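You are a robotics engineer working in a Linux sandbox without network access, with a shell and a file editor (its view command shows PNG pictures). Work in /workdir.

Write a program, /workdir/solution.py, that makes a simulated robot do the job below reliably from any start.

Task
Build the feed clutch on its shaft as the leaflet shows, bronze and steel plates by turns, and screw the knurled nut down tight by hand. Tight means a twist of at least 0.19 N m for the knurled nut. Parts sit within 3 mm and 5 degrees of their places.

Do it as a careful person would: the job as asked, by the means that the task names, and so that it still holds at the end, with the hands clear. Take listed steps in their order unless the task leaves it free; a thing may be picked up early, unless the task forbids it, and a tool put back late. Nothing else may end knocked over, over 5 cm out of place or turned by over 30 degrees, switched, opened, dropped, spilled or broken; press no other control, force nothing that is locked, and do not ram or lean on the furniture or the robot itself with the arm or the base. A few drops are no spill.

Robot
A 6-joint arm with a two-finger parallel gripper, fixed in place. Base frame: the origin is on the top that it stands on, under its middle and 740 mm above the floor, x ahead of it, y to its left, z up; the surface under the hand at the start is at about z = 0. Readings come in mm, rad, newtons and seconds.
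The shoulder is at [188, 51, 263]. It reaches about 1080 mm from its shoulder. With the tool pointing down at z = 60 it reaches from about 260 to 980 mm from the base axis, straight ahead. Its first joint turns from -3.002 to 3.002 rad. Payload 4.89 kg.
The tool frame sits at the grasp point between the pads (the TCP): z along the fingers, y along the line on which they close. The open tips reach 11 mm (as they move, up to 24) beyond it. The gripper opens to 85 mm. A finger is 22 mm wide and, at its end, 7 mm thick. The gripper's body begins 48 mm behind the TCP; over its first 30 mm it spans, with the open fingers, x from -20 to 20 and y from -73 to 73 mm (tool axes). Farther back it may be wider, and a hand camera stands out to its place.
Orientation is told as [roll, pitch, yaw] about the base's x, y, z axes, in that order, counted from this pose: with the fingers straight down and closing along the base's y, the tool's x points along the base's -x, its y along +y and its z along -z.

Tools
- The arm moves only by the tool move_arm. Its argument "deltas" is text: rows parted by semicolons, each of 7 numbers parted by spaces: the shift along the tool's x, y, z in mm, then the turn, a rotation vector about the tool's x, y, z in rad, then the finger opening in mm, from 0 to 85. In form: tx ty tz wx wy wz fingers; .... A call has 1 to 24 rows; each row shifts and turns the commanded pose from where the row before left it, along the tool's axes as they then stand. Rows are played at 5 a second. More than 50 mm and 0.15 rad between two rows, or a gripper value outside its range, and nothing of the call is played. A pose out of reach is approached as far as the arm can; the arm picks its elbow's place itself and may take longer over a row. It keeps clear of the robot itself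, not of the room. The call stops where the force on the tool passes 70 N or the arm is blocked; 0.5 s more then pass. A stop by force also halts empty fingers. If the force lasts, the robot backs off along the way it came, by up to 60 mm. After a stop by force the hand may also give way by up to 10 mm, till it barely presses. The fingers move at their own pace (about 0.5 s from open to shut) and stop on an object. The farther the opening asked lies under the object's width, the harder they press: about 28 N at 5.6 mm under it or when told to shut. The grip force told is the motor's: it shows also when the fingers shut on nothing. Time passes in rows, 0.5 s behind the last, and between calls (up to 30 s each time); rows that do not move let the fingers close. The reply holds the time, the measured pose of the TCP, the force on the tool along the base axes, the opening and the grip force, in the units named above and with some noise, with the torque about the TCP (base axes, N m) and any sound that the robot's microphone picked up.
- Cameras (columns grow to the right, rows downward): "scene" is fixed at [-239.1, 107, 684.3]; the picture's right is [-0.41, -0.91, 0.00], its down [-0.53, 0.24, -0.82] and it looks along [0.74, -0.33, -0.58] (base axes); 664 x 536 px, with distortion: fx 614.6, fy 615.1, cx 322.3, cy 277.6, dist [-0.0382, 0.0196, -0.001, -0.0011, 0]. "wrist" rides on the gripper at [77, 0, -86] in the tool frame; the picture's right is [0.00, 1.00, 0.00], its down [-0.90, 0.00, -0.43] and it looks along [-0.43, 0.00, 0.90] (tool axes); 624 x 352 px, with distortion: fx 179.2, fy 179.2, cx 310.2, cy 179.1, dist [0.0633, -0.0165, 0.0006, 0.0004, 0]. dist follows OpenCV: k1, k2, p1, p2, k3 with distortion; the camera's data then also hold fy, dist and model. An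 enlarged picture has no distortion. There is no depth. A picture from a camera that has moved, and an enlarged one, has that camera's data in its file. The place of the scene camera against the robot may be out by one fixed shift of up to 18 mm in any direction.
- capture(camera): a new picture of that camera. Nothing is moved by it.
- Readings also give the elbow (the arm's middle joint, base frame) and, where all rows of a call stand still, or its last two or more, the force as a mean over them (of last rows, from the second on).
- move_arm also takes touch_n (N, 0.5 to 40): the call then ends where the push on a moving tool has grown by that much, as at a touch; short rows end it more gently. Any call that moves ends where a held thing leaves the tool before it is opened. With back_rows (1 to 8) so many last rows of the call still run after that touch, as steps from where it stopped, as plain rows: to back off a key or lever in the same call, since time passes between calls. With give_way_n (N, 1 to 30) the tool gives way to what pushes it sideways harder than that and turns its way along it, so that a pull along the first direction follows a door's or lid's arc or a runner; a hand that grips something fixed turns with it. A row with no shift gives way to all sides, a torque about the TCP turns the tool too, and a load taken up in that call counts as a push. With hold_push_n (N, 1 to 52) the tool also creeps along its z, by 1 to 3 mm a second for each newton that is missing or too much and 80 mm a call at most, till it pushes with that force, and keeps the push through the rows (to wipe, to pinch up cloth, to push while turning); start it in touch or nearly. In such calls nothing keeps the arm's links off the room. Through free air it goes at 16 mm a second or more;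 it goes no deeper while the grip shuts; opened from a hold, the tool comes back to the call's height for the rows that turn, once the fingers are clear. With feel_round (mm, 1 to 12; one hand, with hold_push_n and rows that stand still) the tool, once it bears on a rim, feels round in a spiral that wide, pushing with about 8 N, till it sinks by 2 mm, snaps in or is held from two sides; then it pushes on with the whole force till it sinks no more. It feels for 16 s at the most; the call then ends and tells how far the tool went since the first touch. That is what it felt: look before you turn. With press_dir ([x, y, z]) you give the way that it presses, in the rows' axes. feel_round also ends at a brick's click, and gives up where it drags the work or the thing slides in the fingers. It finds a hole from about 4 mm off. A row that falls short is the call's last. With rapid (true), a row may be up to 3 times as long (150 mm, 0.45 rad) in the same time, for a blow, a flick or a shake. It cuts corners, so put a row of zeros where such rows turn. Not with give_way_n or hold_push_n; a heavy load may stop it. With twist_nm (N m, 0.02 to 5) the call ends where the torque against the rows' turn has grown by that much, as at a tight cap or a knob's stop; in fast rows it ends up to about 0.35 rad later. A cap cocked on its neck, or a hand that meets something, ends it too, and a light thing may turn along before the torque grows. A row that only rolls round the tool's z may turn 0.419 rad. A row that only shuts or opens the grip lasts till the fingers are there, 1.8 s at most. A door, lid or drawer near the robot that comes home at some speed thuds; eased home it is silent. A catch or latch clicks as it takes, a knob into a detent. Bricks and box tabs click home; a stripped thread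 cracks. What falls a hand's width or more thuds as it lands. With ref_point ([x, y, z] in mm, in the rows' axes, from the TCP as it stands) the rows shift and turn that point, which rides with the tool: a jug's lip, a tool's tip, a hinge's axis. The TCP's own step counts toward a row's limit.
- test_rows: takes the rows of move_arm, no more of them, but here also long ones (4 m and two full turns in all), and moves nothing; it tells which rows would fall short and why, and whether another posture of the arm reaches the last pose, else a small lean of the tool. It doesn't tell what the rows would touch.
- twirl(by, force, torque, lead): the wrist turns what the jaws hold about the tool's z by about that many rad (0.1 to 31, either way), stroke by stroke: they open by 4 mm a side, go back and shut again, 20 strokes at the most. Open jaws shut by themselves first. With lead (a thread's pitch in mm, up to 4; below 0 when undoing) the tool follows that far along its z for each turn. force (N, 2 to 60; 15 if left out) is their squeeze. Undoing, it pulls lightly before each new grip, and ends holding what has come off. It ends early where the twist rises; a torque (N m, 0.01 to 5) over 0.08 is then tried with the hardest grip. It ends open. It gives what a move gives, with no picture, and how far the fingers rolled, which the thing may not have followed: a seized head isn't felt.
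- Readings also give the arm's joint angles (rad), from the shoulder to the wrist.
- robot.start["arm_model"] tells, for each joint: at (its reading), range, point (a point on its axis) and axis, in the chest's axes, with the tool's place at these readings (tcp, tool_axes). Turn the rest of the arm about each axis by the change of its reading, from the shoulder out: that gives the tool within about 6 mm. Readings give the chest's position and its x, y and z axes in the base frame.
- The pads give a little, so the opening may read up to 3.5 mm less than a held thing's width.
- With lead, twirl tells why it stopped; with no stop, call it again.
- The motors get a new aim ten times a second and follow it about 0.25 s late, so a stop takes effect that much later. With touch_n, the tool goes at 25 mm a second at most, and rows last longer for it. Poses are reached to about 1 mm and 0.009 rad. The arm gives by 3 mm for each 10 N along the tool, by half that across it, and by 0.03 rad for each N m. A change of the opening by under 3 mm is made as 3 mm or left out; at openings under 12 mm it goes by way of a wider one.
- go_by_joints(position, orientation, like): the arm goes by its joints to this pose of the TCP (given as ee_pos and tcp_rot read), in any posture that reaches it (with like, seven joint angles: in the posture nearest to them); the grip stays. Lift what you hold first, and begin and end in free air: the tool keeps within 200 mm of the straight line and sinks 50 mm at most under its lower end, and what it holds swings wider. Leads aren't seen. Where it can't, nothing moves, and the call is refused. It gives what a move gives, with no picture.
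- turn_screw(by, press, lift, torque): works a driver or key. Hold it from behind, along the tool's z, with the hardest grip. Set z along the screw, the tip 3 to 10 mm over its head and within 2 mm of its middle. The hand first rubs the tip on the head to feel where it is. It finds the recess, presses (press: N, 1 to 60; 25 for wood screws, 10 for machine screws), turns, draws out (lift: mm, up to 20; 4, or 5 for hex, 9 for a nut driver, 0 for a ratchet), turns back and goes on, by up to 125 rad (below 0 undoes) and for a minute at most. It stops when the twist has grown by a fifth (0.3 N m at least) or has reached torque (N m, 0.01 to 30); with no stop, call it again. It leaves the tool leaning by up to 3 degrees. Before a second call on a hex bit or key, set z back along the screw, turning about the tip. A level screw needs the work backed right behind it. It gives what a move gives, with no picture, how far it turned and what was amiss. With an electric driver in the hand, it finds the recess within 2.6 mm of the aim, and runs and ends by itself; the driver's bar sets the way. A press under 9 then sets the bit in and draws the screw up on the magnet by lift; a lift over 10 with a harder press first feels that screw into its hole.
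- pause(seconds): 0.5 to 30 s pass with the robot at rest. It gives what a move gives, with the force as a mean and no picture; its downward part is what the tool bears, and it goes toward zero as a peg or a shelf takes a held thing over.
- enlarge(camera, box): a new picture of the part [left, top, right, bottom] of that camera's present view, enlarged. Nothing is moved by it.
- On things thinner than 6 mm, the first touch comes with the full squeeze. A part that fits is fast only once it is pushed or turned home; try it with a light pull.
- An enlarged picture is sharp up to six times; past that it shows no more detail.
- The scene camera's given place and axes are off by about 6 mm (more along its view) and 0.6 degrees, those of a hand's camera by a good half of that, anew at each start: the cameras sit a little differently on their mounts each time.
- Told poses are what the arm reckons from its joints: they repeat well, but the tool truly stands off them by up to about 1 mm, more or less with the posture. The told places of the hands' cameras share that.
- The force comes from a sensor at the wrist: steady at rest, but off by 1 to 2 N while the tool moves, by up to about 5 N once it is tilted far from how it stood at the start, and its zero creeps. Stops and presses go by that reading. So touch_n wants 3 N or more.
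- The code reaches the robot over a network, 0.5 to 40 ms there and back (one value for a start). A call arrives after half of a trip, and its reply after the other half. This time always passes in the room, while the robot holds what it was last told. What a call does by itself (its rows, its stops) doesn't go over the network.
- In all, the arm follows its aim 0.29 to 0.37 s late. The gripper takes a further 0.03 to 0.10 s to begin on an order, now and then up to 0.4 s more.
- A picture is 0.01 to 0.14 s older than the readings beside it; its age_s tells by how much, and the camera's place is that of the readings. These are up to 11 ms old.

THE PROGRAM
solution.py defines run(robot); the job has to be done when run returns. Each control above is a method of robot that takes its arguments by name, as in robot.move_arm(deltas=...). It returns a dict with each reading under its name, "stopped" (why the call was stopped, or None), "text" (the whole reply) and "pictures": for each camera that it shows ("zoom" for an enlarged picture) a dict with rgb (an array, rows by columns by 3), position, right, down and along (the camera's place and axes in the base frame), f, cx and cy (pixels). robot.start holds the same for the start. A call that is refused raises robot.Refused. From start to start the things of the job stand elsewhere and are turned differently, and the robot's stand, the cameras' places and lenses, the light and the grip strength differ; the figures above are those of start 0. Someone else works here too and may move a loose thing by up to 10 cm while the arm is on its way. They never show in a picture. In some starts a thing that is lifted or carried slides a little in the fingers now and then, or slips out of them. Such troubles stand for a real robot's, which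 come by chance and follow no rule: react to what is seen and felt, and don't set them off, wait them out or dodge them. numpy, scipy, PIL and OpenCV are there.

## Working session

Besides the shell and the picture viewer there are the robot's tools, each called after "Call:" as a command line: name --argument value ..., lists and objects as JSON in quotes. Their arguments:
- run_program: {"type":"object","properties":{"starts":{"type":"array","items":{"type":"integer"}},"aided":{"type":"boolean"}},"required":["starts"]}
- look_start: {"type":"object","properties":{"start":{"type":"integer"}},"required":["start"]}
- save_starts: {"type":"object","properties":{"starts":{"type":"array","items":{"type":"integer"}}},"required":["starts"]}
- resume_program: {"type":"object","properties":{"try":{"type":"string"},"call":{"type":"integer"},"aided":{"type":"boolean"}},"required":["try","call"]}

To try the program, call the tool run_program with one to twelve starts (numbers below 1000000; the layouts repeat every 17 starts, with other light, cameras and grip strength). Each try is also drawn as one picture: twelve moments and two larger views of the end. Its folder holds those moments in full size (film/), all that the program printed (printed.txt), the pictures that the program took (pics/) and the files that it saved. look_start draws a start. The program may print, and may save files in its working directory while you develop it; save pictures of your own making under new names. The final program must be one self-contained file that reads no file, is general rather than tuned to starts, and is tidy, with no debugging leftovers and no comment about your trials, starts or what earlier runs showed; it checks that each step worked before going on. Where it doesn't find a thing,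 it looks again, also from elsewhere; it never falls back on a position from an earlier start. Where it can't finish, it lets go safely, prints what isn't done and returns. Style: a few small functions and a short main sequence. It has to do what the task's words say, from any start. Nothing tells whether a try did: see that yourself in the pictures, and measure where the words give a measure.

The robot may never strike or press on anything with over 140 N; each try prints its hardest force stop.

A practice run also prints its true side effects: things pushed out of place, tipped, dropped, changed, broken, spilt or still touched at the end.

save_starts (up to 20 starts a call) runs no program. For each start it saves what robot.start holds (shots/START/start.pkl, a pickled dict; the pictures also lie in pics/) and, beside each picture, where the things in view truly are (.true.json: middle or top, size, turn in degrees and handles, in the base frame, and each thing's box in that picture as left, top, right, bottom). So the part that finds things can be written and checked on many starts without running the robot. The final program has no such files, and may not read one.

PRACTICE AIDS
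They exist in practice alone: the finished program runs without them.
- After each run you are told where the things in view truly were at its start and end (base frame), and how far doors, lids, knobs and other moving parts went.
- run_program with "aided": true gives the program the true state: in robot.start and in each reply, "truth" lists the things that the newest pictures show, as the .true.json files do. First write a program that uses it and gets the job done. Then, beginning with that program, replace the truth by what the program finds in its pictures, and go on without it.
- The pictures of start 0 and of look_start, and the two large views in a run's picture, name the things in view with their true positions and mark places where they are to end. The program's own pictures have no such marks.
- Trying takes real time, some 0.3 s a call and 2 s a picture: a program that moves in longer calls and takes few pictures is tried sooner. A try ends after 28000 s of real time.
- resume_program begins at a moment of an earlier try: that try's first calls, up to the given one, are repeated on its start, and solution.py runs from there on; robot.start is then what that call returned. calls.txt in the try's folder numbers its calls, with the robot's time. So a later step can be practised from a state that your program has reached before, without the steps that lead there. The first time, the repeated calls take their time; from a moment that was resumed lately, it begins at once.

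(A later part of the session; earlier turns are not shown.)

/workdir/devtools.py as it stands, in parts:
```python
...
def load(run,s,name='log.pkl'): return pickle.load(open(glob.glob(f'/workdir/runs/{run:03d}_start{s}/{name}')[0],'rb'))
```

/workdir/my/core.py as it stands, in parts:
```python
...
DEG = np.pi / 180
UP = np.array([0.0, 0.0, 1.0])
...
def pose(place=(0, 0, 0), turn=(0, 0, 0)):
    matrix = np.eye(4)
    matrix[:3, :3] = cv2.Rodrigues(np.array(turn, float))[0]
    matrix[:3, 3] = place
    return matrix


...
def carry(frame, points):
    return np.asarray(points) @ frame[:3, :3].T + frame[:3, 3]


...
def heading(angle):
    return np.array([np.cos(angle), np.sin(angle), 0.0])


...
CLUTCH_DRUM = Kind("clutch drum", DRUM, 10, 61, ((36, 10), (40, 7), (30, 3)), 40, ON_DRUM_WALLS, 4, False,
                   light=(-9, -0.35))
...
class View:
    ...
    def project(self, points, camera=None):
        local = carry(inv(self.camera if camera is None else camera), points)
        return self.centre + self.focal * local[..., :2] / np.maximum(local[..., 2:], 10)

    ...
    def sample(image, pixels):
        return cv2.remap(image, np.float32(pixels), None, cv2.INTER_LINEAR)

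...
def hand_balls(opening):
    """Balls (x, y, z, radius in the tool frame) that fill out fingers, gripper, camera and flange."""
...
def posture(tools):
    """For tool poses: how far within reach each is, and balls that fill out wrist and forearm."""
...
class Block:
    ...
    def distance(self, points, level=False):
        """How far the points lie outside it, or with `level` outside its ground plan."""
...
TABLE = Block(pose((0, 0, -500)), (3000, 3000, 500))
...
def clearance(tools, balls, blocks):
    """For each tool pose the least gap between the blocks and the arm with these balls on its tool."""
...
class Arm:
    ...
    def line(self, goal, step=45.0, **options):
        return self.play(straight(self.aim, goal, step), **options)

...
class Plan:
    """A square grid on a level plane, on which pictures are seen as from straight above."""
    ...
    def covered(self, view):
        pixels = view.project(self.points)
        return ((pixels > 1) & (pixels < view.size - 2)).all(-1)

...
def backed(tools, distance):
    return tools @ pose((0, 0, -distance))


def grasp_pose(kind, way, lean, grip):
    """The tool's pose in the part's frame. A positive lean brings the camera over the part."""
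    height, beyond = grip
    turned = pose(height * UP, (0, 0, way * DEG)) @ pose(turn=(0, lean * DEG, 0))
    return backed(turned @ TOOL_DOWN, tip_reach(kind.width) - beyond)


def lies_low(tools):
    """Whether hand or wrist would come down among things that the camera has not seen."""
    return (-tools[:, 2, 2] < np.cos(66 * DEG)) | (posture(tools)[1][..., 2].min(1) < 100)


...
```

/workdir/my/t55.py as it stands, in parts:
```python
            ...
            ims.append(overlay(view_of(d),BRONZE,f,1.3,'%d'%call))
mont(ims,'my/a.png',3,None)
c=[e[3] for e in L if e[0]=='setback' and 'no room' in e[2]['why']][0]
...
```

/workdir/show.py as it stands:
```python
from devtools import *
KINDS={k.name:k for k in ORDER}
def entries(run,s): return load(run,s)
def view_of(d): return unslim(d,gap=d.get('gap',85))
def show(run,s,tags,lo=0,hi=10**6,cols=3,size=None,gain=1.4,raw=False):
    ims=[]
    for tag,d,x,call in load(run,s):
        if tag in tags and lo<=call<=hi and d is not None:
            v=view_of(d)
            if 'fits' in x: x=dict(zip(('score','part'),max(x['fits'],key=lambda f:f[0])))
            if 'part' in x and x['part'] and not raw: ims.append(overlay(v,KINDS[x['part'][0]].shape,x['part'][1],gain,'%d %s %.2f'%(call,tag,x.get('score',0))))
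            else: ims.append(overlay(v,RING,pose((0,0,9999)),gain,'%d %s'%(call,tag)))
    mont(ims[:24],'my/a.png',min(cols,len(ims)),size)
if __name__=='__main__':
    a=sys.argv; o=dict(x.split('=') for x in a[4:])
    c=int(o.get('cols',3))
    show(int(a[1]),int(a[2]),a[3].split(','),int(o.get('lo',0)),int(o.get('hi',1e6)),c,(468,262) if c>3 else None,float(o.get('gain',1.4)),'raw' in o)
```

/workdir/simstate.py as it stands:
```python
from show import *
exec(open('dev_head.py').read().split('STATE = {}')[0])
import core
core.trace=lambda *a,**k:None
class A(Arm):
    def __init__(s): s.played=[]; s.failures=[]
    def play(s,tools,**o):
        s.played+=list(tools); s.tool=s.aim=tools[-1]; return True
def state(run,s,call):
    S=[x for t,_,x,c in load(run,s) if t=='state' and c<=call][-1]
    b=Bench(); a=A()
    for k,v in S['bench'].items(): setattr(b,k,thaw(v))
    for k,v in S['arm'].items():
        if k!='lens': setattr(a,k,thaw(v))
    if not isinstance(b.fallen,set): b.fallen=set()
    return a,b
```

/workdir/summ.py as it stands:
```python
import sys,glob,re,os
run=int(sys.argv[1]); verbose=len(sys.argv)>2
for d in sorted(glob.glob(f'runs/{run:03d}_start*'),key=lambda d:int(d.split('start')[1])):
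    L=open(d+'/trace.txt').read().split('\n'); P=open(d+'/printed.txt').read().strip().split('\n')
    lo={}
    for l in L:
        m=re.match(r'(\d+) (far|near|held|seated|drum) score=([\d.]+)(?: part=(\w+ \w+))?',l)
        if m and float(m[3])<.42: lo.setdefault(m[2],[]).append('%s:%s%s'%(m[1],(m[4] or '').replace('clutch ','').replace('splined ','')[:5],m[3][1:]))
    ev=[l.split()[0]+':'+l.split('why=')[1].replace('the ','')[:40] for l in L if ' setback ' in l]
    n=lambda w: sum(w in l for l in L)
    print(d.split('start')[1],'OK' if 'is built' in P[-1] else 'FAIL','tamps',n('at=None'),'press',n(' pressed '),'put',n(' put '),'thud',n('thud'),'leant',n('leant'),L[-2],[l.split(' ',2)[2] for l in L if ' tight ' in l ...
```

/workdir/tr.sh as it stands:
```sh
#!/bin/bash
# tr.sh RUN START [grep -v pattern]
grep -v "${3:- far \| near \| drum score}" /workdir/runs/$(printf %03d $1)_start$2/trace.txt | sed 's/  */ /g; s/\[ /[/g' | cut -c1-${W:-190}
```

Call:
run_program --starts '[34,35,36,37,39,40,41,43,45,46]'

```text
start 34: the program ran to its end; ended at 731 s after 404 calls; force stops 0; side effects: none; picture: runs/040_start34/film.png
truly, at the start (base frame, mm): thrust ring middle [864.0, -394.0, 26.0], turned 175.0 degrees; clutch drum middle [945.0, -409.0, 24.0], turned -70.0 degrees; splined hub middle [637.0, -376.0, 35.0], turned -137.0 degrees; lugged bronze plate middle [879.0, -214.0, 26.0], turned 159.0 degrees; splined steel plate middle [399.0, -184.0, 26.0], turned -158.0 degrees; lugged bronze plate middle [787.0, -207.0, 26.0], turned 167.0 degrees; splined steel plate middle [307.0, -192.0, 26.0], turned -124.0 degrees; lugged bronze plate middle [696.0, -199.0, 26.0], turned 175.0 degrees; lugged bronze plate middle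 [872.0, -304.0, 26.0], turned -177.0 degrees; splined steel plate middle [407.0, -274.0, 26.0], turned -56.0 degrees; lugged bronze plate middle [780.0, -296.0, 26.0], turned -169.0 degrees; pressure plate middle [274.0, -360.0, 21.0], turned -145.0 degrees; clutch spring middle [111.0, -335.0, 12.0], turned -101.0 degrees; spring collar middle [415.0, -363.0, 27.0], turned -175.0 degrees; knurled nut middle [299.0, -421.0, 15.0], turned 82.0 degrees
truly, at the end (base frame, mm): clutch drum middle [520.0, -275.0, 62.0], turned -86.0 degrees; lugged bronze plate middle [519.0, -275.0, 79.0], turned 93.0 degrees; lugged bronze plate middle [520.0, -275.0, 66.0], turned -176.0 degrees; lugged bronze plate middle [519.0, -275.0, 54.0], turned -178.0 degrees; lugged bronze plate middle [520.0, -276.0, 73.0], turned -177.0 degrees; lugged bronze plate middle [520.0, -275.0, 60.0], turned -178.0 degrees; pressure plate middle [520.0, -275.0, 87.0], turned -56.0 degrees; clutch spring middle [519.0, -275.0, 105.0], turned -76.0 degrees; spring collar middle [520.0, -275.0, 119.0], turned -164.0 degrees; knurled nut middle [520.0, -275.0, 130.0], turned 115.0 degrees; parts board middle [315.0, -277.0, 14.0], turned -175.0 degrees; leaflet middle [448.0, -563.0, 133.0], turned -179.0 degrees; parts board middle [780.0, -291.0, 14.0], turned 175.0 degrees
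The clutch is built and its nut is tight.

start 35: the program ran to its end; ended at 733 s after 417 calls; force stops 0; side effects: none; picture: runs/040_start35/film.png
truly, at the start (base frame, mm): thrust ring middle [863.0, -459.0, 26.0], turned 172.0 degrees; clutch drum middle [699.0, -448.0, 38.0], turned -30.0 degrees; splined hub middle [989.0, -435.0, 21.0], turned -84.0 degrees; lugged bronze plate middle [888.0, -281.0, 26.0], turned 156.0 degrees; splined steel plate middle [391.0, -152.0, 26.0], turned -166.0 degrees; lugged bronze plate middle [797.0, -268.0, 26.0], turned 164.0 degrees; splined steel plate middle [299.0, -148.0, 26.0], turned -132.0 degrees; lugged bronze plate middle [706.0, -255.0, 26.0], turned 172.0 degrees; splined steel plate middle [207.0, -143.0, 26.0], turned -98.0 degrees; lugged bronze plate middle [875.0, -370.0, 26.0], turned 180.0 degrees; splined steel plate middle [387.0, -242.0, 26.0], turned -64.0 degrees; lugged bronze plate middle [784.0, -357.0, 26.0], turned -172.0 degrees; pressure plate middle [298.0, -291.0, 21.0], turned -52.0 degrees; clutch spring middle [178.0, -314.0, 26.0], turned -116.0 degrees; spring collar middle [382.0, -332.0, 27.0], turned 177.0 degrees; knurled nut middle [271.0, -376.0, 14.0], turned -99.0 degrees
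truly, at the end (base frame, mm): clutch drum middle [570.0, -325.0, 62.0], turned 0.0 degrees; lugged bronze plate middle [570.0, -325.0, 79.0], turned 178.0 degrees; lugged bronze plate middle [570.0, -325.0, 66.0], turned 178.0 degrees; lugged bronze plate middle [569.0, -325.0, 54.0], turned 179.0 degrees; lugged bronze plate middle [570.0, -326.0, 73.0], turned 178.0 degrees; lugged bronze plate middle [570.0, -325.0, 60.0], turned 179.0 degrees; pressure plate middle [570.0, -325.0, 87.0], turned 0.0 degrees; clutch spring middle [570.0, -325.0, 105.0], turned -69.0 degrees; spring collar middle [570.0, -326.0, 119.0], turned -162.0 degrees; knurled nut middle [570.0, -325.0, 130.0], turned -50.0 degrees; parts board middle [785.0, -352.0, 14.0], turned 172.0 degrees; leaflet middle [586.0, -628.0, 133.0], turned -179.0 degrees; parts board middle [295.0, -232.0, 14.0], turned 177.0 degrees
Setback: the steel plate has moved.
The clutch is built and its nut is tight.

start 36: the program ran to its end; ended at 808 s after 431 calls; force stops 0; side effects: none; picture: runs/040_start36/film.png
truly, at the start (base frame, mm): thrust ring middle [939.0, -321.0, 26.0], turned -159.0 degrees; clutch drum middle [948.0, -397.0, 24.0], turned 99.0 degrees; splined hub middle [706.0, -353.0, 35.0], turned 66.0 degrees; lugged bronze plate middle [875.0, -153.0, 26.0], turned -175.0 degrees; splined steel plate middle [444.0, -150.0, 26.0], turned -160.0 degrees; lugged bronze plate middle [789.0, -185.0, 26.0], turned -167.0 degrees; splined steel plate middle [353.0, -154.0, 26.0], turned -126.0 degrees; lugged bronze plate middle [703.0, -218.0, 26.0], turned -159.0 degrees; splined steel plate middle [261.0, -158.0, 26.0], turned -92.0 degrees; lugged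 bronze plate middle [907.0, -237.0, 26.0], turned -151.0 degrees; splined steel plate middle [448.0, -240.0, 26.0], turned -58.0 degrees; lugged bronze plate middle [821.0, -270.0, 26.0], turned -143.0 degrees; pressure plate middle [333.0, -243.0, 21.0], turned -47.0 degrees; clutch spring middle [235.0, -320.0, 26.0], turned 93.0 degrees; spring collar middle [452.0, -330.0, 27.0], turned -177.0 degrees; knurled nut middle [306.0, -528.0, 7.0], turned 126.0 degrees
truly, at the end (base frame, mm): clutch drum middle [570.0, -325.0, 62.0], turned 90.0 degrees; lugged bronze plate middle [570.0, -325.0, 73.0], turned 179.0 degrees; lugged bronze plate middle [570.0, -326.0, 66.0], turned 179.0 degrees; lugged bronze plate middle [570.0, -325.0, 54.0], turned 179.0 degrees; lugged bronze plate middle [570.0, -325.0, 79.0], turned 179.0 degrees; lugged bronze plate middle [571.0, -325.0, 60.0], turned 179.0 degrees; pressure plate middle [570.0, -325.0, 87.0], turned 0.0 degrees; clutch spring middle [570.0, -324.0, 105.0], turned 122.0 degrees; spring collar middle [570.0, -325.0, 119.0], turned -158.0 degrees; knurled nut middle [570.0, -325.0, 130.0], turned 156.0 degrees; leaflet middle [626.0, -571.0, 133.0], turned 180.0 degrees; parts board middle [356.0, -239.0, 14.0], turned -177.0 degrees; parts board middle [819.0, -265.0, 14.0], turned -159.0 degrees
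Setback: the bronze plate slipped out of the fingers.
The clutch is built and its nut is tight.

start 37: the program ran to its end; ended at 741 s after 408 calls; force stops 0; side effects: none; picture: runs/040_start37/film.png
truly, at the start (base frame, mm): thrust ring middle [952.0, -342.0, 26.0], turned -164.0 degrees; clutch drum middle [716.0, -358.0, 38.0], turned 22.0 degrees; splined hub middle [863.0, -525.0, 21.0], turned 64.0 degrees; lugged bronze plate middle [901.0, -170.0, 26.0], turned -180.0 degrees; splined steel plate middle [474.0, -199.0, 26.0], turned 178.0 degrees; lugged bronze plate middle [813.0, -195.0, 26.0], turned -172.0 degrees; splined steel plate middle [387.0, -168.0, 26.0], turned -148.0 degrees; lugged bronze plate middle [725.0, -221.0, 26.0], turned -164.0 degrees; splined steel plate middle [300.0, -138.0, 26.0], turned -114.0 degrees; lugged bronze plate middle [926.0, -256.0, 26.0], turned -156.0 degrees; splined steel plate middle [444.0, -284.0, 26.0], turned -80.0 degrees; lugged bronze plate middle [838.0, -282.0, 26.0], turned -148.0 degrees; pressure plate middle [314.0, -248.0, 21.0], turned 80.0 degrees; clutch spring middle [271.0, -319.0, 26.0], turned -127.0 degrees; spring collar middle [415.0, -369.0, 27.0], turned 161.0 degrees; knurled nut middle [359.0, -368.0, 21.0], turned -6.0 degrees
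truly, at the end (base frame, mm): clutch drum middle [570.0, -325.0, 62.0], turned 1.0 degrees; lugged bronze plate middle [569.0, -325.0, 79.0], turned -180.0 degrees; lugged bronze plate middle [570.0, -325.0, 66.0], turned -180.0 degrees; lugged bronze plate middle [569.0, -325.0, 54.0], turned 179.0 degrees; lugged bronze plate middle [570.0, -325.0, 73.0], turned 180.0 degrees; lugged bronze plate middle [570.0, -325.0, 60.0], turned 180.0 degrees; pressure plate middle [570.0, -325.0, 87.0], turned 119.0 degrees; clutch spring middle [570.0, -324.0, 105.0], turned -95.0 degrees; spring collar middle [570.0, -325.0, 119.0], turned 169.0 degrees; knurled nut middle [570.0, -325.0, 130.0], turned 25.0 degrees; leaflet middle [535.0, -588.0, 133.0], turned -170.0 degrees; parts board middle [359.0, -249.0, 14.0], turned 161.0 degrees; parts board middle [837.0, -277.0, 14.0], turned -164.0 degrees
The clutch is built and its nut is tight.

start 39: the program ran to its end; ended at 792 s after 415 calls; force stops 0; side effects: none; picture: runs/040_start39/film.png
truly, at the start (base frame, mm): thrust ring middle [862.0, -325.0, 26.0], turned -157.0 degrees; clutch drum middle [658.0, -313.0, 38.0], turned -157.0 degrees; splined hub middle [594.0, -379.0, 21.0], turned -15.0 degrees; lugged bronze plate middle [792.0, -159.0, 26.0], turned -173.0 degrees; splined steel plate middle [308.0, -274.0, 26.0], turned -160.0 degrees; lugged bronze plate middle [707.0, -195.0, 26.0], turned -165.0 degrees; splined steel plate middle [216.0, -279.0, 26.0], turned -126.0 degrees; lugged bronze plate middle [623.0, -230.0, 26.0], turned -157.0 degrees; splined steel plate middle [124.0, -283.0, 26.0], turned -92.0 degrees; lugged bronze plate middle [827.0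, -242.0, 26.0], turned -149.0 degrees; splined steel plate middle [312.0, -364.0, 26.0], turned -58.0 degrees; lugged bronze plate middle [742.0, -277.0, 26.0], turned -141.0 degrees; pressure plate middle [175.0, -372.0, 21.0], turned -133.0 degrees; spring collar middle [317.0, -454.0, 27.0], turned -177.0 degrees; knurled nut middle [210.0, -487.0, 21.0], turned -167.0 degrees
truly, at the end (base frame, mm): clutch drum middle [470.0, -325.0, 62.0], turned -179.0 degrees; lugged bronze plate middle [471.0, -324.0, 73.0], turned -179.0 degrees; lugged bronze plate middle [470.0, -325.0, 60.0], turned -178.0 degrees; lugged bronze plate middle [470.0, -325.0, 54.0], turned -179.0 degrees; lugged bronze plate middle [470.0, -325.0, 79.0], turned -180.0 degrees; lugged bronze plate middle [470.0, -325.0, 66.0], turned -179.0 degrees; pressure plate middle [470.0, -325.0, 87.0], turned -60.0 degrees; clutch spring middle [469.0, -325.0, 105.0], turned -19.0 degrees; spring collar middle [469.0, -325.0, 119.0], turned -157.0 degrees; knurled nut middle [470.0, -325.0, 130.0], turned -132.0 degrees; leaflet middle [470.0, -614.0, 133.0], turned 180.0 degrees; parts board middle [220.0, -364.0, 14.0], turned -177.0 degrees; parts board middle [740.0, -273.0, 14.0], turned -157.0 degrees
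Setback: the splined hub has moved.
The clutch is built and its nut is tight.

start 40: the program ran to its end; ended at 678 s after 452 calls; force stops 0; side effects: none; picture: runs/040_start40/film.png
truly, at the start (base frame, mm): thrust ring middle [930.0, -312.0, 26.0], turned -160.0 degrees; clutch drum middle [839.0, -530.0, 24.0], turned 23.0 degrees; splined hub middle [990.0, -279.0, 29.0], turned 24.0 degrees; lugged bronze plate middle [868.0, -143.0, 26.0], turned -176.0 degrees; splined steel plate middle [398.0, -205.0, 26.0], turned -159.0 degrees; lugged bronze plate middle [781.0, -175.0, 26.0], turned -168.0 degrees; splined steel plate middle [306.0, -212.0, 26.0], turned -125.0 degrees; lugged bronze plate middle [695.0, -207.0, 26.0], turned -160.0 degrees; splined steel plate middle [215.0, -219.0, 26.0], turned -91.0 degrees; lugged bronze plate middle [899.0, -228.0, 26.0], turned -152.0 degrees; splined steel plate middle [405.0, -295.0, 26.0], turned -57.0 degrees; lugged bronze plate middle [813.0, -259.0, 26.0], turned -144.0 degrees; pressure plate middle [285.0, -296.0, 21.0], turned -26.0 degrees; clutch spring middle [524.0, -406.0, 12.0], turned -122.0 degrees; spring collar middle [411.0, -385.0, 27.0], turned -176.0 degrees; knurled nut middle [265.0, -446.0, 14.0], turned -144.0 degrees
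truly, at the end (base frame, mm): thrust ring middle [570.0, -325.0, 36.0], turned -178.0 degrees; clutch drum middle [815.0, -620.0, 24.0], turned 26.0 degrees; splined hub middle [990.0, -279.0, 29.0], turned 24.0 degrees; lugged bronze plate middle [868.0, -143.0, 26.0], turned -176.0 degrees; splined steel plate middle [398.0, -205.0, 26.0], turned -159.0 degrees; lugged bronze plate middle [781.0, -175.0, 26.0], turned -168.0 degrees; lugged bronze plate middle [695.0, -207.0, 26.0], turned -160.0 degrees; lugged bronze plate middle [899.0, -228.0, 26.0], turned -152.0 degrees; splined steel plate middle [405.0, -295.0, 26.0], turned -57.0 degrees; lugged bronze plate middle [813.0, -259.0, 26.0], turned -144.0 degrees; clutch spring middle [524.0, -406.0, 12.0], turned -122.0 degrees; spring collar middle [411.0, -385.0, 27.0], turned -176.0 degrees; knurled nut middle [265.0, -446.0, 14.0], turned -144.0 degrees; leaflet middle [535.0, -550.0, 133.0], turned 180.0 degrees; parts board middle [811.0, -255.0, 14.0], turned -160.0 degrees
Setback: the clutch drum has moved.
Setback: there is no room to take hold of the clutch drum.
Setback: there is no room to take hold of the clutch drum.
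Setback: the clutch drum is nowhere to be seen.
Setback: the clutch drum is nowhere to be seen.
Setback: there is no room to take hold of the clutch drum.
Setback: there is no room to take hold of the clutch drum.
Setback: the clutch drum is nowhere to be seen.
Setback: the clutch drum is nowhere to be seen.
Setback: there is no room to take hold of the clutch drum.
Not done: fit the clutch drum, fit the splined hub, fit the bronze plate, fit the steel plate, fit the bronze plate, fit the steel plate, fit the bronze plate, fit the steel plate, fit the bronze plate, fit the steel plate, fit the bronze plate, fit the pressure plate, fit the clutch spring, fit the spring collar, fit the knurled nut, tighten the knurled nut.

start 41: the program ran to its end; ended at 733 s after 378 calls; force stops 0; side effects: none; picture: runs/040_start41/film.png
truly, at the start (base frame, mm): thrust ring middle [964.0, -347.0, 26.0], turned -165.0 degrees; clutch drum middle [602.0, -199.0, 24.0], turned -38.0 degrees; splined hub middle [767.0, -401.0, 35.0], turned -131.0 degrees; lugged bronze plate middle [918.0, -173.0, 26.0], turned 179.0 degrees; splined steel plate middle [391.0, -266.0, 26.0], turned -165.0 degrees; lugged bronze plate middle [829.0, -196.0, 26.0], turned -173.0 degrees; splined steel plate middle [299.0, -263.0, 26.0], turned -131.0 degrees; lugged bronze plate middle [740.0, -220.0, 26.0], turned -165.0 degrees; splined steel plate middle [207.0, -259.0, 26.0], turned -97.0 degrees; lugged bronze plate middle [941.0, -260.0, 26.0], turned -157.0 degrees; splined steel plate middle [387.0, -356.0, 26.0], turned -63.0 degrees; lugged bronze plate middle [852.0, -283.0, 26.0], turned -149.0 degrees; pressure plate middle [286.0, -445.0, 21.0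], turned -12.0 degrees; clutch spring middle [426.0, -174.0, 12.0], turned 58.0 degrees; spring collar middle [384.0, -446.0, 27.0], turned 178.0 degrees; knurled nut middle [324.0, -526.0, 7.0], turned 79.0 degrees
truly, at the end (base frame, mm): clutch drum middle [570.0, -325.0, 62.0], turned -89.0 degrees; lugged bronze plate middle [570.0, -324.0, 79.0], turned 179.0 degrees; lugged bronze plate middle [570.0, -325.0, 66.0], turned 179.0 degrees; lugged bronze plate middle [570.0, -325.0, 54.0], turned 179.0 degrees; lugged bronze plate middle [571.0, -325.0, 73.0], turned 179.0 degrees; lugged bronze plate middle [569.0, -325.0, 60.0], turned 179.0 degrees; pressure plate middle [570.0, -325.0, 88.0], turned 61.0 degrees; clutch spring middle [569.0, -325.0, 106.0], turned 59.0 degrees; spring collar middle [570.0, -325.0, 120.0], turned -160.0 degrees; knurled nut middle [570.0, -325.0, 130.0], turned 109.0 degrees; leaflet middle [694.0, -580.0, 133.0], turned 180.0 degrees; parts board middle [296.0, -348.0, 14.0], turned 178.0 degrees; parts board middle [851.0, -279.0, 14.0], turned -165.0 degrees
The clutch is built and its nut is tight.

start 43: the program ran to its end; ended at 718 s after 398 calls; force stops 0; side effects: none; picture: runs/040_start43/film.png
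truly, at the start (base frame, mm): thrust ring middle [940.0, -336.0, 26.0], turned -167.0 degrees; clutch drum middle [1039.0, -251.0, 24.0], turned -107.0 degrees; splined hub middle [893.0, -404.0, 28.0], turned 9.0 degrees; lugged bronze plate middle [901.0, -160.0, 26.0], turned 177.0 degrees; splined steel plate middle [492.0, -187.0, 26.0], turned -179.0 degrees; lugged bronze plate middle [811.0, -180.0, 26.0], turned -175.0 degrees; splined steel plate middle [403.0, -163.0, 26.0], turned -145.0 degrees; lugged bronze plate middle [721.0, -201.0, 26.0], turned -167.0 degrees; splined steel plate middle [315.0, -138.0, 26.0], turned -111.0 degrees; lugged bronze plate middle [920.0, -248.0, 26.0], turned -159.0 degrees; splined steel plate middle [468.0, -274.0, 26.0], turned -77.0 degrees; lugged bronze plate middle [831.0, -268.0, 26.0], turned -151.0 degrees; pressure plate middle [342.0, -234.0, 21.0], turned 66.0 degrees; clutch spring middle [226.0, -285.0, 26.0], turned 149.0 degrees; spring collar middle [444.0, -361.0, 27.0], turned 164.0 degrees; knurled nut middle [375.0, -322.0, 21.0], turned 43.0 degrees
truly, at the end (base frame, mm): clutch drum middle [620.0, -275.0, 62.0], turned -90.0 degrees; lugged bronze plate middle [620.0, -275.0, 79.0], turned 179.0 degrees; lugged bronze plate middle [620.0, -275.0, 66.0], turned 178.0 degrees; lugged bronze plate middle [620.0, -275.0, 54.0], turned 179.0 degrees; lugged bronze plate middle [620.0, -275.0, 73.0], turned 180.0 degrees; lugged bronze plate middle [620.0, -275.0, 60.0], turned 177.0 degrees; pressure plate middle [620.0, -275.0, 87.0], turned 116.0 degrees; clutch spring middle [619.0, -274.0, 105.0], turned -171.0 degrees; spring collar middle [620.0, -275.0, 119.0], turned -172.0 degrees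; knurled nut middle [620.0, -275.0, 130.0], turned 72.0 degrees; parts board middle [830.0, -263.0, 14.0], turned -167.0 degrees; leaflet middle [636.0, -580.0, 133.0], turned -180.0 degrees; parts board middle [381.0, -245.0, 14.0], turned 164.0 degrees
The clutch is built and its nut is tight.

start 45: the program ran to its end; ended at 880 s after 465 calls; force stops 0; side effects: none; picture: runs/040_start45/film.png
truly, at the start (base frame, mm): thrust ring middle [896.0, -266.0, 26.0], turned -161.0 degrees; clutch drum middle [681.0, -315.0, 38.0], turned 167.0 degrees; splined hub middle [963.0, -320.0, 21.0], turned -120.0 degrees; lugged bronze plate middle [836.0, -96.0, 26.0], turned -177.0 degrees; splined steel plate middle [377.0, -220.0, 26.0], turned -163.0 degrees; lugged bronze plate middle [749.0, -127.0, 26.0], turned -169.0 degrees; splined steel plate middle [285.0, -220.0, 26.0], turned -129.0 degrees; lugged bronze plate middle [663.0, -157.0, 26.0], turned -161.0 degrees; splined steel plate middle [193.0, -220.0, 26.0], turned -95.0 degrees; lugged bronze plate middle [866.0, -181.0, 26.0], turned -153.0 degrees; splined steel plate middle [377.0, -310.0, 26.0], turned -61.0 degrees; lugged bronze plate middle [779.0, -212.0, 26.0], turned -145.0 degrees; pressure plate middle [285.0, -310.0, 21.0], turned 180.0 degrees; clutch spring middle [259.0, -146.0, 12.0], turned -60.0 degrees; spring collar middle [377.0, -400.0, 27.0], turned 180.0 degrees; knurled nut middle [267.0, -459.0, 7.0], turned 167.0 degrees
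truly, at the end (base frame, mm): clutch drum middle [520.0, -275.0, 62.0], turned 179.0 degrees; lugged bronze plate middle [521.0, -275.0, 79.0], turned 179.0 degrees; lugged bronze plate middle [520.0, -275.0, 66.0], turned -178.0 degrees; lugged bronze plate middle [520.0, -275.0, 54.0], turned 179.0 degrees; splined steel plate middle [520.0, -275.0, 76.0], turned 118.0 degrees; lugged bronze plate middle [520.0, -276.0, 73.0], turned 180.0 degrees; lugged bronze plate middle [519.0, -275.0, 60.0], turned 177.0 degrees; pressure plate middle [520.0, -275.0, 88.0], turned -123.0 degrees; clutch spring middle [520.0, -276.0, 106.0], turned -28.0 degrees; spring collar middle [520.0, -276.0, 120.0], turned -164.0 degrees; knurled nut middle [520.0, -275.0, 130.0], turned -147.0 degrees; leaflet middle [527.0, -580.0, 133.0], turned 180.0 degrees; parts board middle [285.0, -305.0, 14.0], turned 180.0 degrees; parts board middle [778.0, -207.0, 14.0], turned -161.0 degrees
Setback: the bronze plate slipped out of the fingers.
Setback: the steel plate slipped out of the fingers.
The clutch is built and its nut is tight.

start 46: the program ran to its end; ended at 749 s after 401 calls; force stops 0; side effects: none; picture: runs/040_start46/film.png
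truly, at the start (base frame, mm): thrust ring middle [955.0, -353.0, 26.0], turned -175.0 degrees; clutch drum middle [613.0, -187.0, 24.0], turned -38.0 degrees; splined hub middle [619.0, -352.0, 21.0], turned -108.0 degrees; lugged bronze plate middle [939.0, -173.0, 26.0], turned 169.0 degrees; splined steel plate middle [387.0, -196.0, 26.0], turned -169.0 degrees; lugged bronze plate middle [848.0, -182.0, 26.0], turned 177.0 degrees; splined steel plate middle [296.0, -186.0, 26.0], turned -135.0 degrees; lugged bronze plate middle [756.0, -190.0, 26.0], turned -175.0 degrees; splined steel plate middle [204.0, -176.0, 26.0], turned -101.0 degrees; lugged bronze plate middle [947.0, -263.0, 26.0], turned -167.0 degrees; splined steel plate middle [377.0, -285.0, 26.0], turned -67.0 degrees; lugged bronze plate middle [856.0, -271.0, 26.0], turned -159.0 degrees; pressure plate middle [208.0, -329.0, 21.0], turned 90.0 degrees; clutch spring middle [208.0, -407.0, 18.0], turned -92.0 degrees; spring collar middle [368.0, -375.0, 27.0], turned 174.0 degrees; knurled nut middle [307.0, -410.0, 18.0], turned 173.0 degrees
truly, at the end (base frame, mm): clutch drum middle [570.0, -275.0, 62.0], turned -90.0 degrees; lugged bronze plate middle [570.0, -275.0, 79.0], turned -179.0 degrees; lugged bronze plate middle [570.0, -275.0, 66.0], turned -179.0 degrees; lugged bronze plate middle [569.0, -275.0, 54.0], turned -179.0 degrees; splined steel plate middle [570.0, -275.0, 76.0], turned -120.0 degrees; lugged bronze plate middle [570.0, -274.0, 73.0], turned -180.0 degrees; lugged bronze plate middle [570.0, -275.0, 60.0], turned -180.0 degrees; pressure plate middle [570.0, -275.0, 87.0], turned 180.0 degrees; clutch spring middle [569.0, -275.0, 105.0], turned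 -42.0 degrees; spring collar middle [570.0, -275.0, 119.0], turned -165.0 degrees; knurled nut middle [570.0, -275.0, 130.0], turned -161.0 degrees; leaflet middle [501.0, -547.0, 133.0], turned -177.0 degrees; parts board middle [287.0, -270.0, 14.0], turned 174.0 degrees; parts board middle [855.0, -266.0, 14.0], turned -175.0 degrees
The clutch is built and its nut is tight.
```

```bash
cd /workdir; W=170 ./tr.sh 40 40 zzz | awk '$1>=75' | head -20; cat runs/040_start40/calls.txt | sed -n '1,2p' | cut -c1-200
```

```text
75 far score=0.81 part=thrust ring [929.9 -312.8 24. ] yaw -2.3 tilt 0.0
77 near score=0.61 part=thrust ring [929.6 -312.7 24. ] yaw -3.4 tilt 0.0
80 gripped gap=33.50 off=[0.14 0.03 0.31] lean=8.00
83 held score=0.89 part=thrust ring [570.2 -325.4 146.8] yaw -30.1 tilt 0.2 expected=[570.1 -324.9 146.8]
85 lowered short=0.23 at=[-0.11 -0.39 67.72]
89 seated score=0.69 part=thrust ring [569.4 -325.4 34.6] yaw 0.2 tilt 0.1 off=[-0.14 -0.03 0.62]
91 far score=0.63 part=clutch drum [838.4 -530.7 0. ] yaw 23.2 tilt 0.0
93 near score=0.11 part=clutch drum [826.8 -539.9 0. ] yaw 60.6 tilt 0.0
93 setback why=the clutch drum has moved
98 survey missing=[]
100 far score=0.55 part=clutch drum [814.4 -620.5 0. ] yaw 25.4 tilt 0.0
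102 near score=0.55 part=clutch drum [814.4 -621.2 0. ] yaw 25.6 tilt 0.0
102 setback why=there is no room to take hold of the clutch drum
107 survey missing=[]
109 far score=0.53 part=clutch drum [814.6 -620.6 0. ] yaw 25.5 tilt 0.0
111 near score=0.54 part=clutch drum [814.4 -621. 0. ] yaw 25.6 tilt 0.0
111 setback why=there is no room to take hold of the clutch drum
157 survey missing=['clutch drum']
157 setback why=the clutch drum is nowhere to be seen
160 seated score=0.09 part=clutch drum [569.6 -325.3 37.4] yaw -1.1 tilt 0.2 off=[-0. 0.03 -0.6 ]
1 2.8 s move_arm
2 2.8 s enlarge
```

View /workdir/runs/040_start40/film.png

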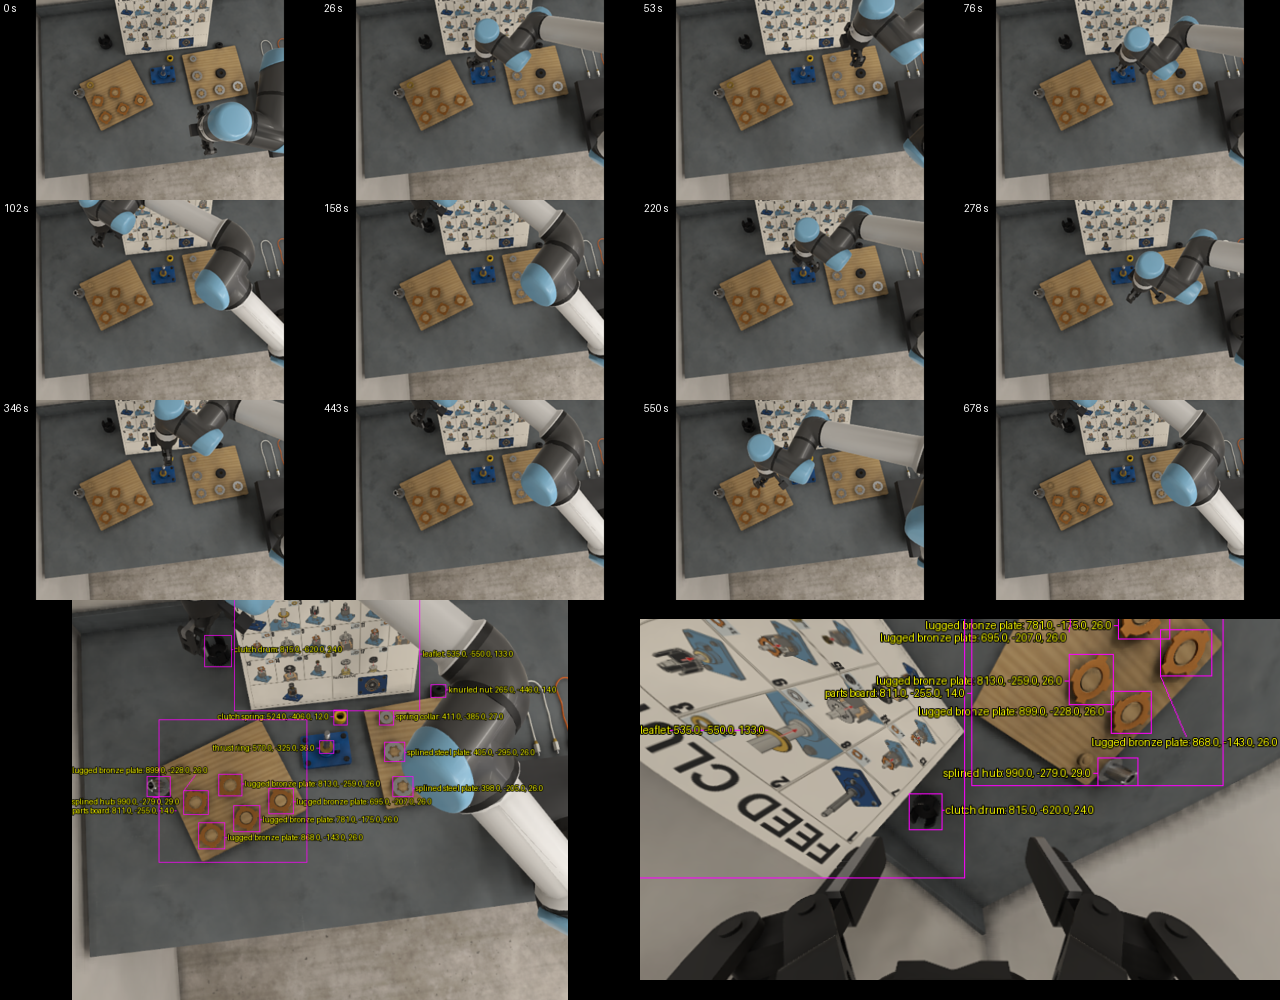

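```bash
cd /workdir && cat > my/t59.py <<'EOF'
import sys; sys.path.insert(0,'.')
from simstate import *
import core
a,b=state(40,40,101)
part=[p for p in b.loose if p.kind is CLUTCH_DRUM][0]
print(part.frame[:3,3], [ (bl.frame[:3,3].round(),bl.half) for bl in b.leaflet])
kind=part.kind
wide=hand_balls(kind.width+12)
names=['front','back','wall']
for lean in sorted([*range(-32, 100, 8), *range(-48, -100, -8)], key=abs):
    tools = part.frame @ np.stack([grasp_pose(kind, way, lean, grip) for grip in kind.grips for way in kind.ways])
    sp=np.min([posture(backed(tools,k))[0] for k in (0,45)],0)
    ok=sp>0
    if ok.any():
        cl=np.array([np.min([clearance(backed(tools,k),wide,[bl]) for k in (0,20,45)],0) for bl in b.leaflet+[TABLE]])
        i=np.argmax(np.where(ok,cl.min(0),-999))
        print(lean,ok.sum(),'best',cl[:,i].round(),'spare %.0f'%sp[i],'z',tools[i,:3,2].round(2),'low',lies_low(tools)[i])
# wall from wide views
EOF
python3 my/t59.py; python3 show.py 40 40 far,near lo=99 hi=103 cols=2
```

```text
[ 814.53 -620.79    0.  ] [(array([ 525., -538.,  135.]), (211, 158, 4)), (array([ 525., -642.,  136.]), (211, 140, 4)), (array([ 525., -746.,  500.]), (900, 100, 500))]
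-16 9 best [-43. -47. -45.  34.] spare 2 z [ 0.27 -0.03 -0.96] low False
16 9 best [-43. -47. -45.  34.] spare 2 z [ 0.27 -0.03 -0.96] low False
-24 9 best [-46. -41. -28.  27.] spare 41 z [ 0.34 -0.22 -0.91] low False
24 9 best [-46. -41. -28.  27.] spare 24 z [ 0.34 -0.22 -0.91] low False
-32 12 best [-16.  11.  10.  32.] spare 5 z [-0.06 -0.53 -0.85] low False
32 12 best [-16.  11. -10.  32.] spare 5 z [-0.06 -0.53 -0.85] low False
40 12 best [-12.  39.   9.  31.] spare 12 z [-0.07 -0.64 -0.77] low False
48 12 best [-12.  40.  11.  30.] spare 14 z [-0.09 -0.74 -0.67] low False
-48 12 best [-12.  40.  11.  29.] spare 14 z [-0.09 -0.74 -0.67] low False
56 12 best [-19.  40.  12.  30.] spare 10 z [-0.1  -0.82 -0.56] low False
-56 12 best [-19.  40.  12.  11.] spare 10 z [-0.1  -0.82 -0.56] low False
64 9 best [-49. -30. -40.   1.] spare 25 z [ 0.89 -0.1  -0.44] low True
-64 9 best [-49. -30. -40. -13.] spare 25 z [ 0.89 -0.1  -0.44] low True
72 6 best [-38. -32. -40. -38.] spare 15 z [ 0.94 -0.11 -0.31] low True
-72 9 best [-38. -32. -40. -38.] spare 15 z [ 0.94 -0.11 -0.31] low True
80 3 best [-50. -31. -39. -82.] spare 8 z [ 0.98 -0.11 -0.17] low True
-80 9 best [-50. -31. -39. -82.] spare 8 z [ 0.98 -0.11 -0.17] low True
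-88 6 best [ -50.  -16.  -26. -122.] spare 21 z [ 0.94 -0.34 -0.03] low True
-96 3 best [ -51.   -4.  -13. -161.] spare 8 z [ 0.84 -0.54  0.1 ] low True
```

```bash
cd /workdir && cat > my/t60.py <<'EOF'
import sys; sys.path.insert(0,'.')
from simstate import *
import core
a,b=state(40,40,101)
part=[p for p in b.loose if p.kind is CLUTCH_DRUM][0]
kind=part.kind
def best(tools,wide,name):
    sp=np.min([posture(backed(tools,k))[0] for k in (0,30)],0)
    cl=np.array([np.min([clearance(backed(tools,k),wide,[bl]) for k in (0,15,30)],0) for bl in b.leaflet+[TABLE]])
    m=np.where((sp>0)&~lies_low(tools),cl[[0,1,3]].min(0),-999); i=m.argmax()
    print(name,'best',cl[:,i].round(),'spare %.0f'%sp[i],'z',tools[i,:3,2].round(2),'x',tools[i,:3,0].round(2))
    sp,balls=posture(tools[i:i+1]); print('   arm balls',(b.leaflet[0].distance(balls[0,:,:3])-46).round())
leans=range(-64,65,4)
best(part.frame @ np.stack([grasp_pose(kind, way, lean, grip) for grip in kind.grips for way in kind.ways for lean in leans]),hand_balls(73),'whole')
best(part.frame @ np.stack([pose(29*heading((way+s)*DEG))@grasp_pose(kind, way, lean, (40,7)) for way in range(45,360,90) for s in (90,-90) for lean in leans]),hand_balls(20),'wall')
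best(part.frame @ np.stack([pose(40*UP,(0,0,way*DEG))@pose(turn=(r*DEG,0,0))@pose(-40*UP)@grasp_pose(kind, 0, lean, (40,7)) for way in kind.ways for r in (-12,12) for lean in leans]),hand_balls(73),'rolled')
EOF
python3 my/t60.py
```

```text
whole best [-11.  39.  11.  31.] spare 14 z [-0.08 -0.69 -0.72] x [ 0.08  0.71 -0.69]
   arm balls [ 99. 100. 104.  63.  36.   6. -11.  38.  72. 111. 151. 190. 230. 269.]
wall best [-0. 28. 15. 24.] spare 12 z [-0.23 -0.65 -0.72] x [-0.24 -0.68  0.69]
   arm balls [108. 113. 119.  75.  47.  17.  -0.  48.  82. 120. 159. 197. 236. 274.]
rolled best [-11.  48.   3.  23.] spare 12 z [-0.09 -0.7  -0.7 ] x [ 0.38  0.63 -0.68]
   arm balls [101. 101. 104.  64.  36.   6. -11.  38.  72. 111. 150. 189. 228. 267.]
```

```bash
cd /workdir && cat > my/t61.py <<'EOF'
import sys; sys.path.insert(0,'.')
from simstate import *
import glob
ims=[]
for s in (34,35,36,37,39,40,41,43,45,46):
    L=load(40,s); a,b=state(40,s,70)
    views=[view_of(d) for t,d,x,c in L if t=='wide']
    plan=Plan((550,-450),600,4,0)
    tot=0;w=1e-9
    for v in views:
        seen=plan.covered(v); wt=seen*(500/norm(plan.points-v.eye,axis=-1))**4
        tot=tot+v.sample(v.rgb,v.project(plan.points))*wt[...,None]; w=w+wt
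    im=np.uint8(np.clip(tot/w[...,None],0,255)).copy()
    wall=b.leaflet[2]; p=carry(wall.frame,[(-900,-100,0),(900,-100,0)])
    q=np.int32((p[:,:2]-plan.points[0,0,:2])/4)
    cv2.line(im,tuple(map(int,q[0])),tuple(map(int,q[1])),(255,0,0),1)
    for y in (-600,-700,-800): cv2.line(im,(0,int((y+1050)/4)),(15,int((y+1050)/4)),(0,255,0),1)
    cv2.putText(im,str(s),(5,290),0,0.6,(255,255,0),2)
    ims.append(im)
from PIL import Image
Image.fromarray(np.vstack([np.hstack(ims[:5]),np.hstack(ims[5:])])).save('my/a.png')
EOF
python3 my/t61.py
```

```text
(no output)
```

View /workdir/my/a.png

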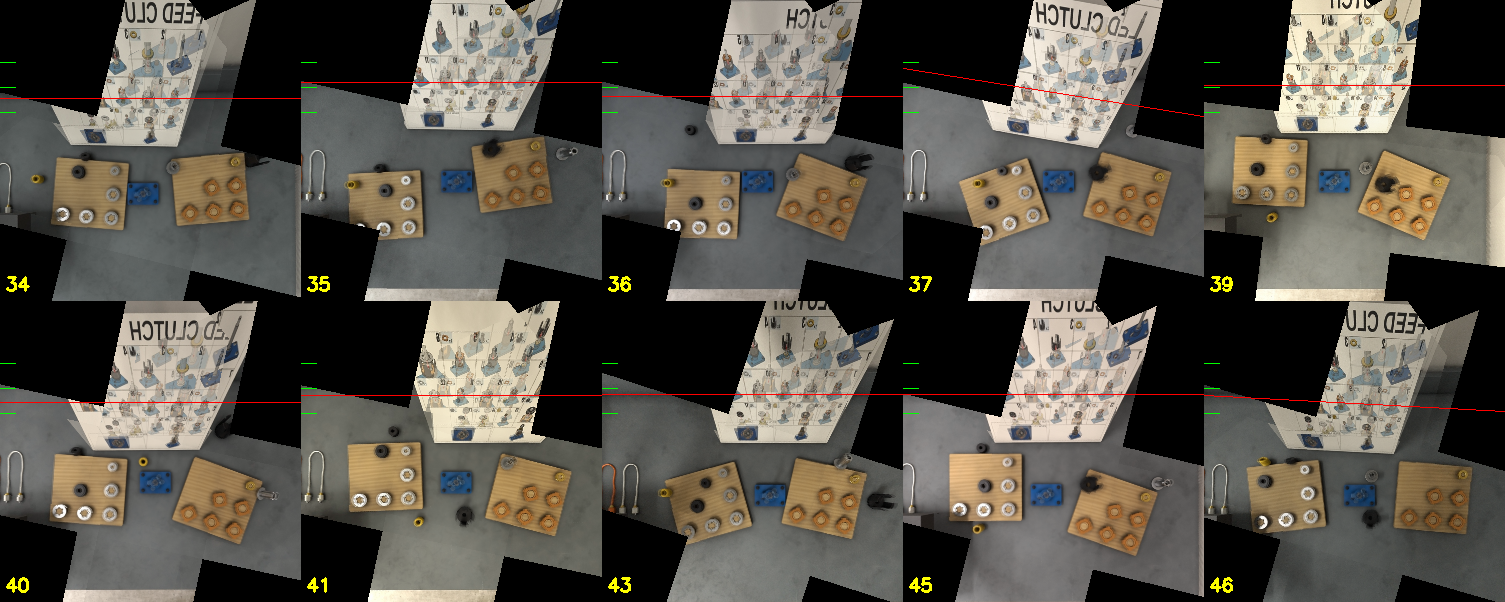

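```bash
cd /workdir && W=150 ./tr.sh 40 35 zzz | grep -B3 -A6 "setback"; grep -h -A4 "touched" runs/040_start*/trace.txt | grep -v "^--" | sed 's/  */ /g' | cut -c1-60 | awk '/touched/{printf "\n"} {printf "%s %s | ", $2, ($2=="pressed"?$4:$3)}'; echo; python3 summ.py 40 | cut -c1-200
```

```text
274 put part=steel plate [668.8 -427.3 17.4] yaw 29.8 tilt 14.9 stop=stopped in row 14: the force on the tool
278 far score=0.75 part=steel plate [664.1 -426.8 24. ] yaw 29.6 tilt 0.0
280 near score=0.10 part=steel plate [674.3 -426.5 14. ] yaw 7.2 tilt 0.0
280 setback why=the steel plate has moved
285 survey missing=[]
287 far score=0.76 part=steel plate [726.2 -429.6 24. ] yaw 28.6 tilt 0.0
289 near score=0.72 part=steel plate [730.5 -429.7 14. ] yaw 28.5 tilt 0.0
294 gripped gap=50.00 off=[0.63 -0.45 -0.1 ] lean=0.00
297 held score=0.75 part=steel plate [570.2 -324.9 146.9] yaw 0.4 tilt 0.2 expected=[570.2 -325.2 146.5]
300 lowered short=0.23 at=[-0.37 0.65 85.63]

touched short=9.48 | dragged short=9.08 | lowered short=-1.72 | seated score=0.59 | drum score=0.53 | 
touched short=8.41 | dragged short=7.01 | lowered short=-0.19 | seated score=0.69 | drum score=0.58 | 
touched short=9.00 | dragged short=5.40 | lowered short=0.30 | seated score=0.74 | drum score=0.60 | 
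touched short=8.40 | dragged short=8.50 | lowered short=7.70 | pressed short=2.40 | lowered short=0.30 | 
touched short=8.57 | dragged short=8.57 | lowered short=8.57 | pressed short=8.57 | pressed short=5.97 | 
touched short=8.48 | dragged short=8.38 | lowered short=-1.82 | seated score=0.70 | drum score=0.50 | 
touched short=9.92 | dragged short=7.82 | lowered short=-0.18 | seated score=0.70 | drum score=0.55 | 
touched short=9.48 | dragged short=8.98 | lowered short=-1.52 | seated score=0.72 | drum score=0.52 | 
34 OK tamps 0 press 16 put 2 thud 0 leant 0 cpu 87 ['twist=0.35 foot=122.02'] [] {}
35 OK tamps 1 press 9 put 2 thud 0 leant 0 cpu 94 ['twist=0.60 foot=121.93'] ['280:steel plate has moved'] {'near': '280:steel.10'}
36 OK tamps 1 press 14 put 1 thud 1 leant 0 cpu 104 ['twist=0.39 foot=121.64'] ['255:bronze plate slipped out of fingers'] {}
37 OK tamps 1 press 12 put 1 thud 0 leant 0 cpu 81 ['twist=0.47 foot=122.22'] [] {}
39 OK tamps 4 press 12 put 1 thud 0 leant 0 cpu 110 ['twist=0.47 foot=122.22'] ['107:splined hub has moved'] {'near': '107:hub.08'}
40 FAIL tamps 0 press 0 put 0 thud 0 leant 0 cpu 373 [] ['93:clutch drum has moved', '102:there is no room to take hold of clutch ', '111:there is no room to take hold of clutch ', '157:clutch drum is
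41 OK tamps 0 press 9 put 0 thud 0 leant 0 cpu 78 ['twist=0.39 foot=121.85'] [] {}
43 OK tamps 1 press 17 put 0 thud 0 leant 0 cpu 79 ['twist=0.44 foot=122.47'] [] {'drum': '248:.41'}
45 OK tamps 2 press 22 put 1 thud 1 leant 0 cpu 125 ['twist=0.41 foot=121.88'] ['245:bronze plate slipped out of fingers', '292:steel plate slipped out of fingers'] {'seated': '295:steel.36 297:steel.
46 OK tamps 0 press 10 put 2 thud 0 leant 0 cpu 86 ['twist=0.42 foot=122.19'] [] {}
```

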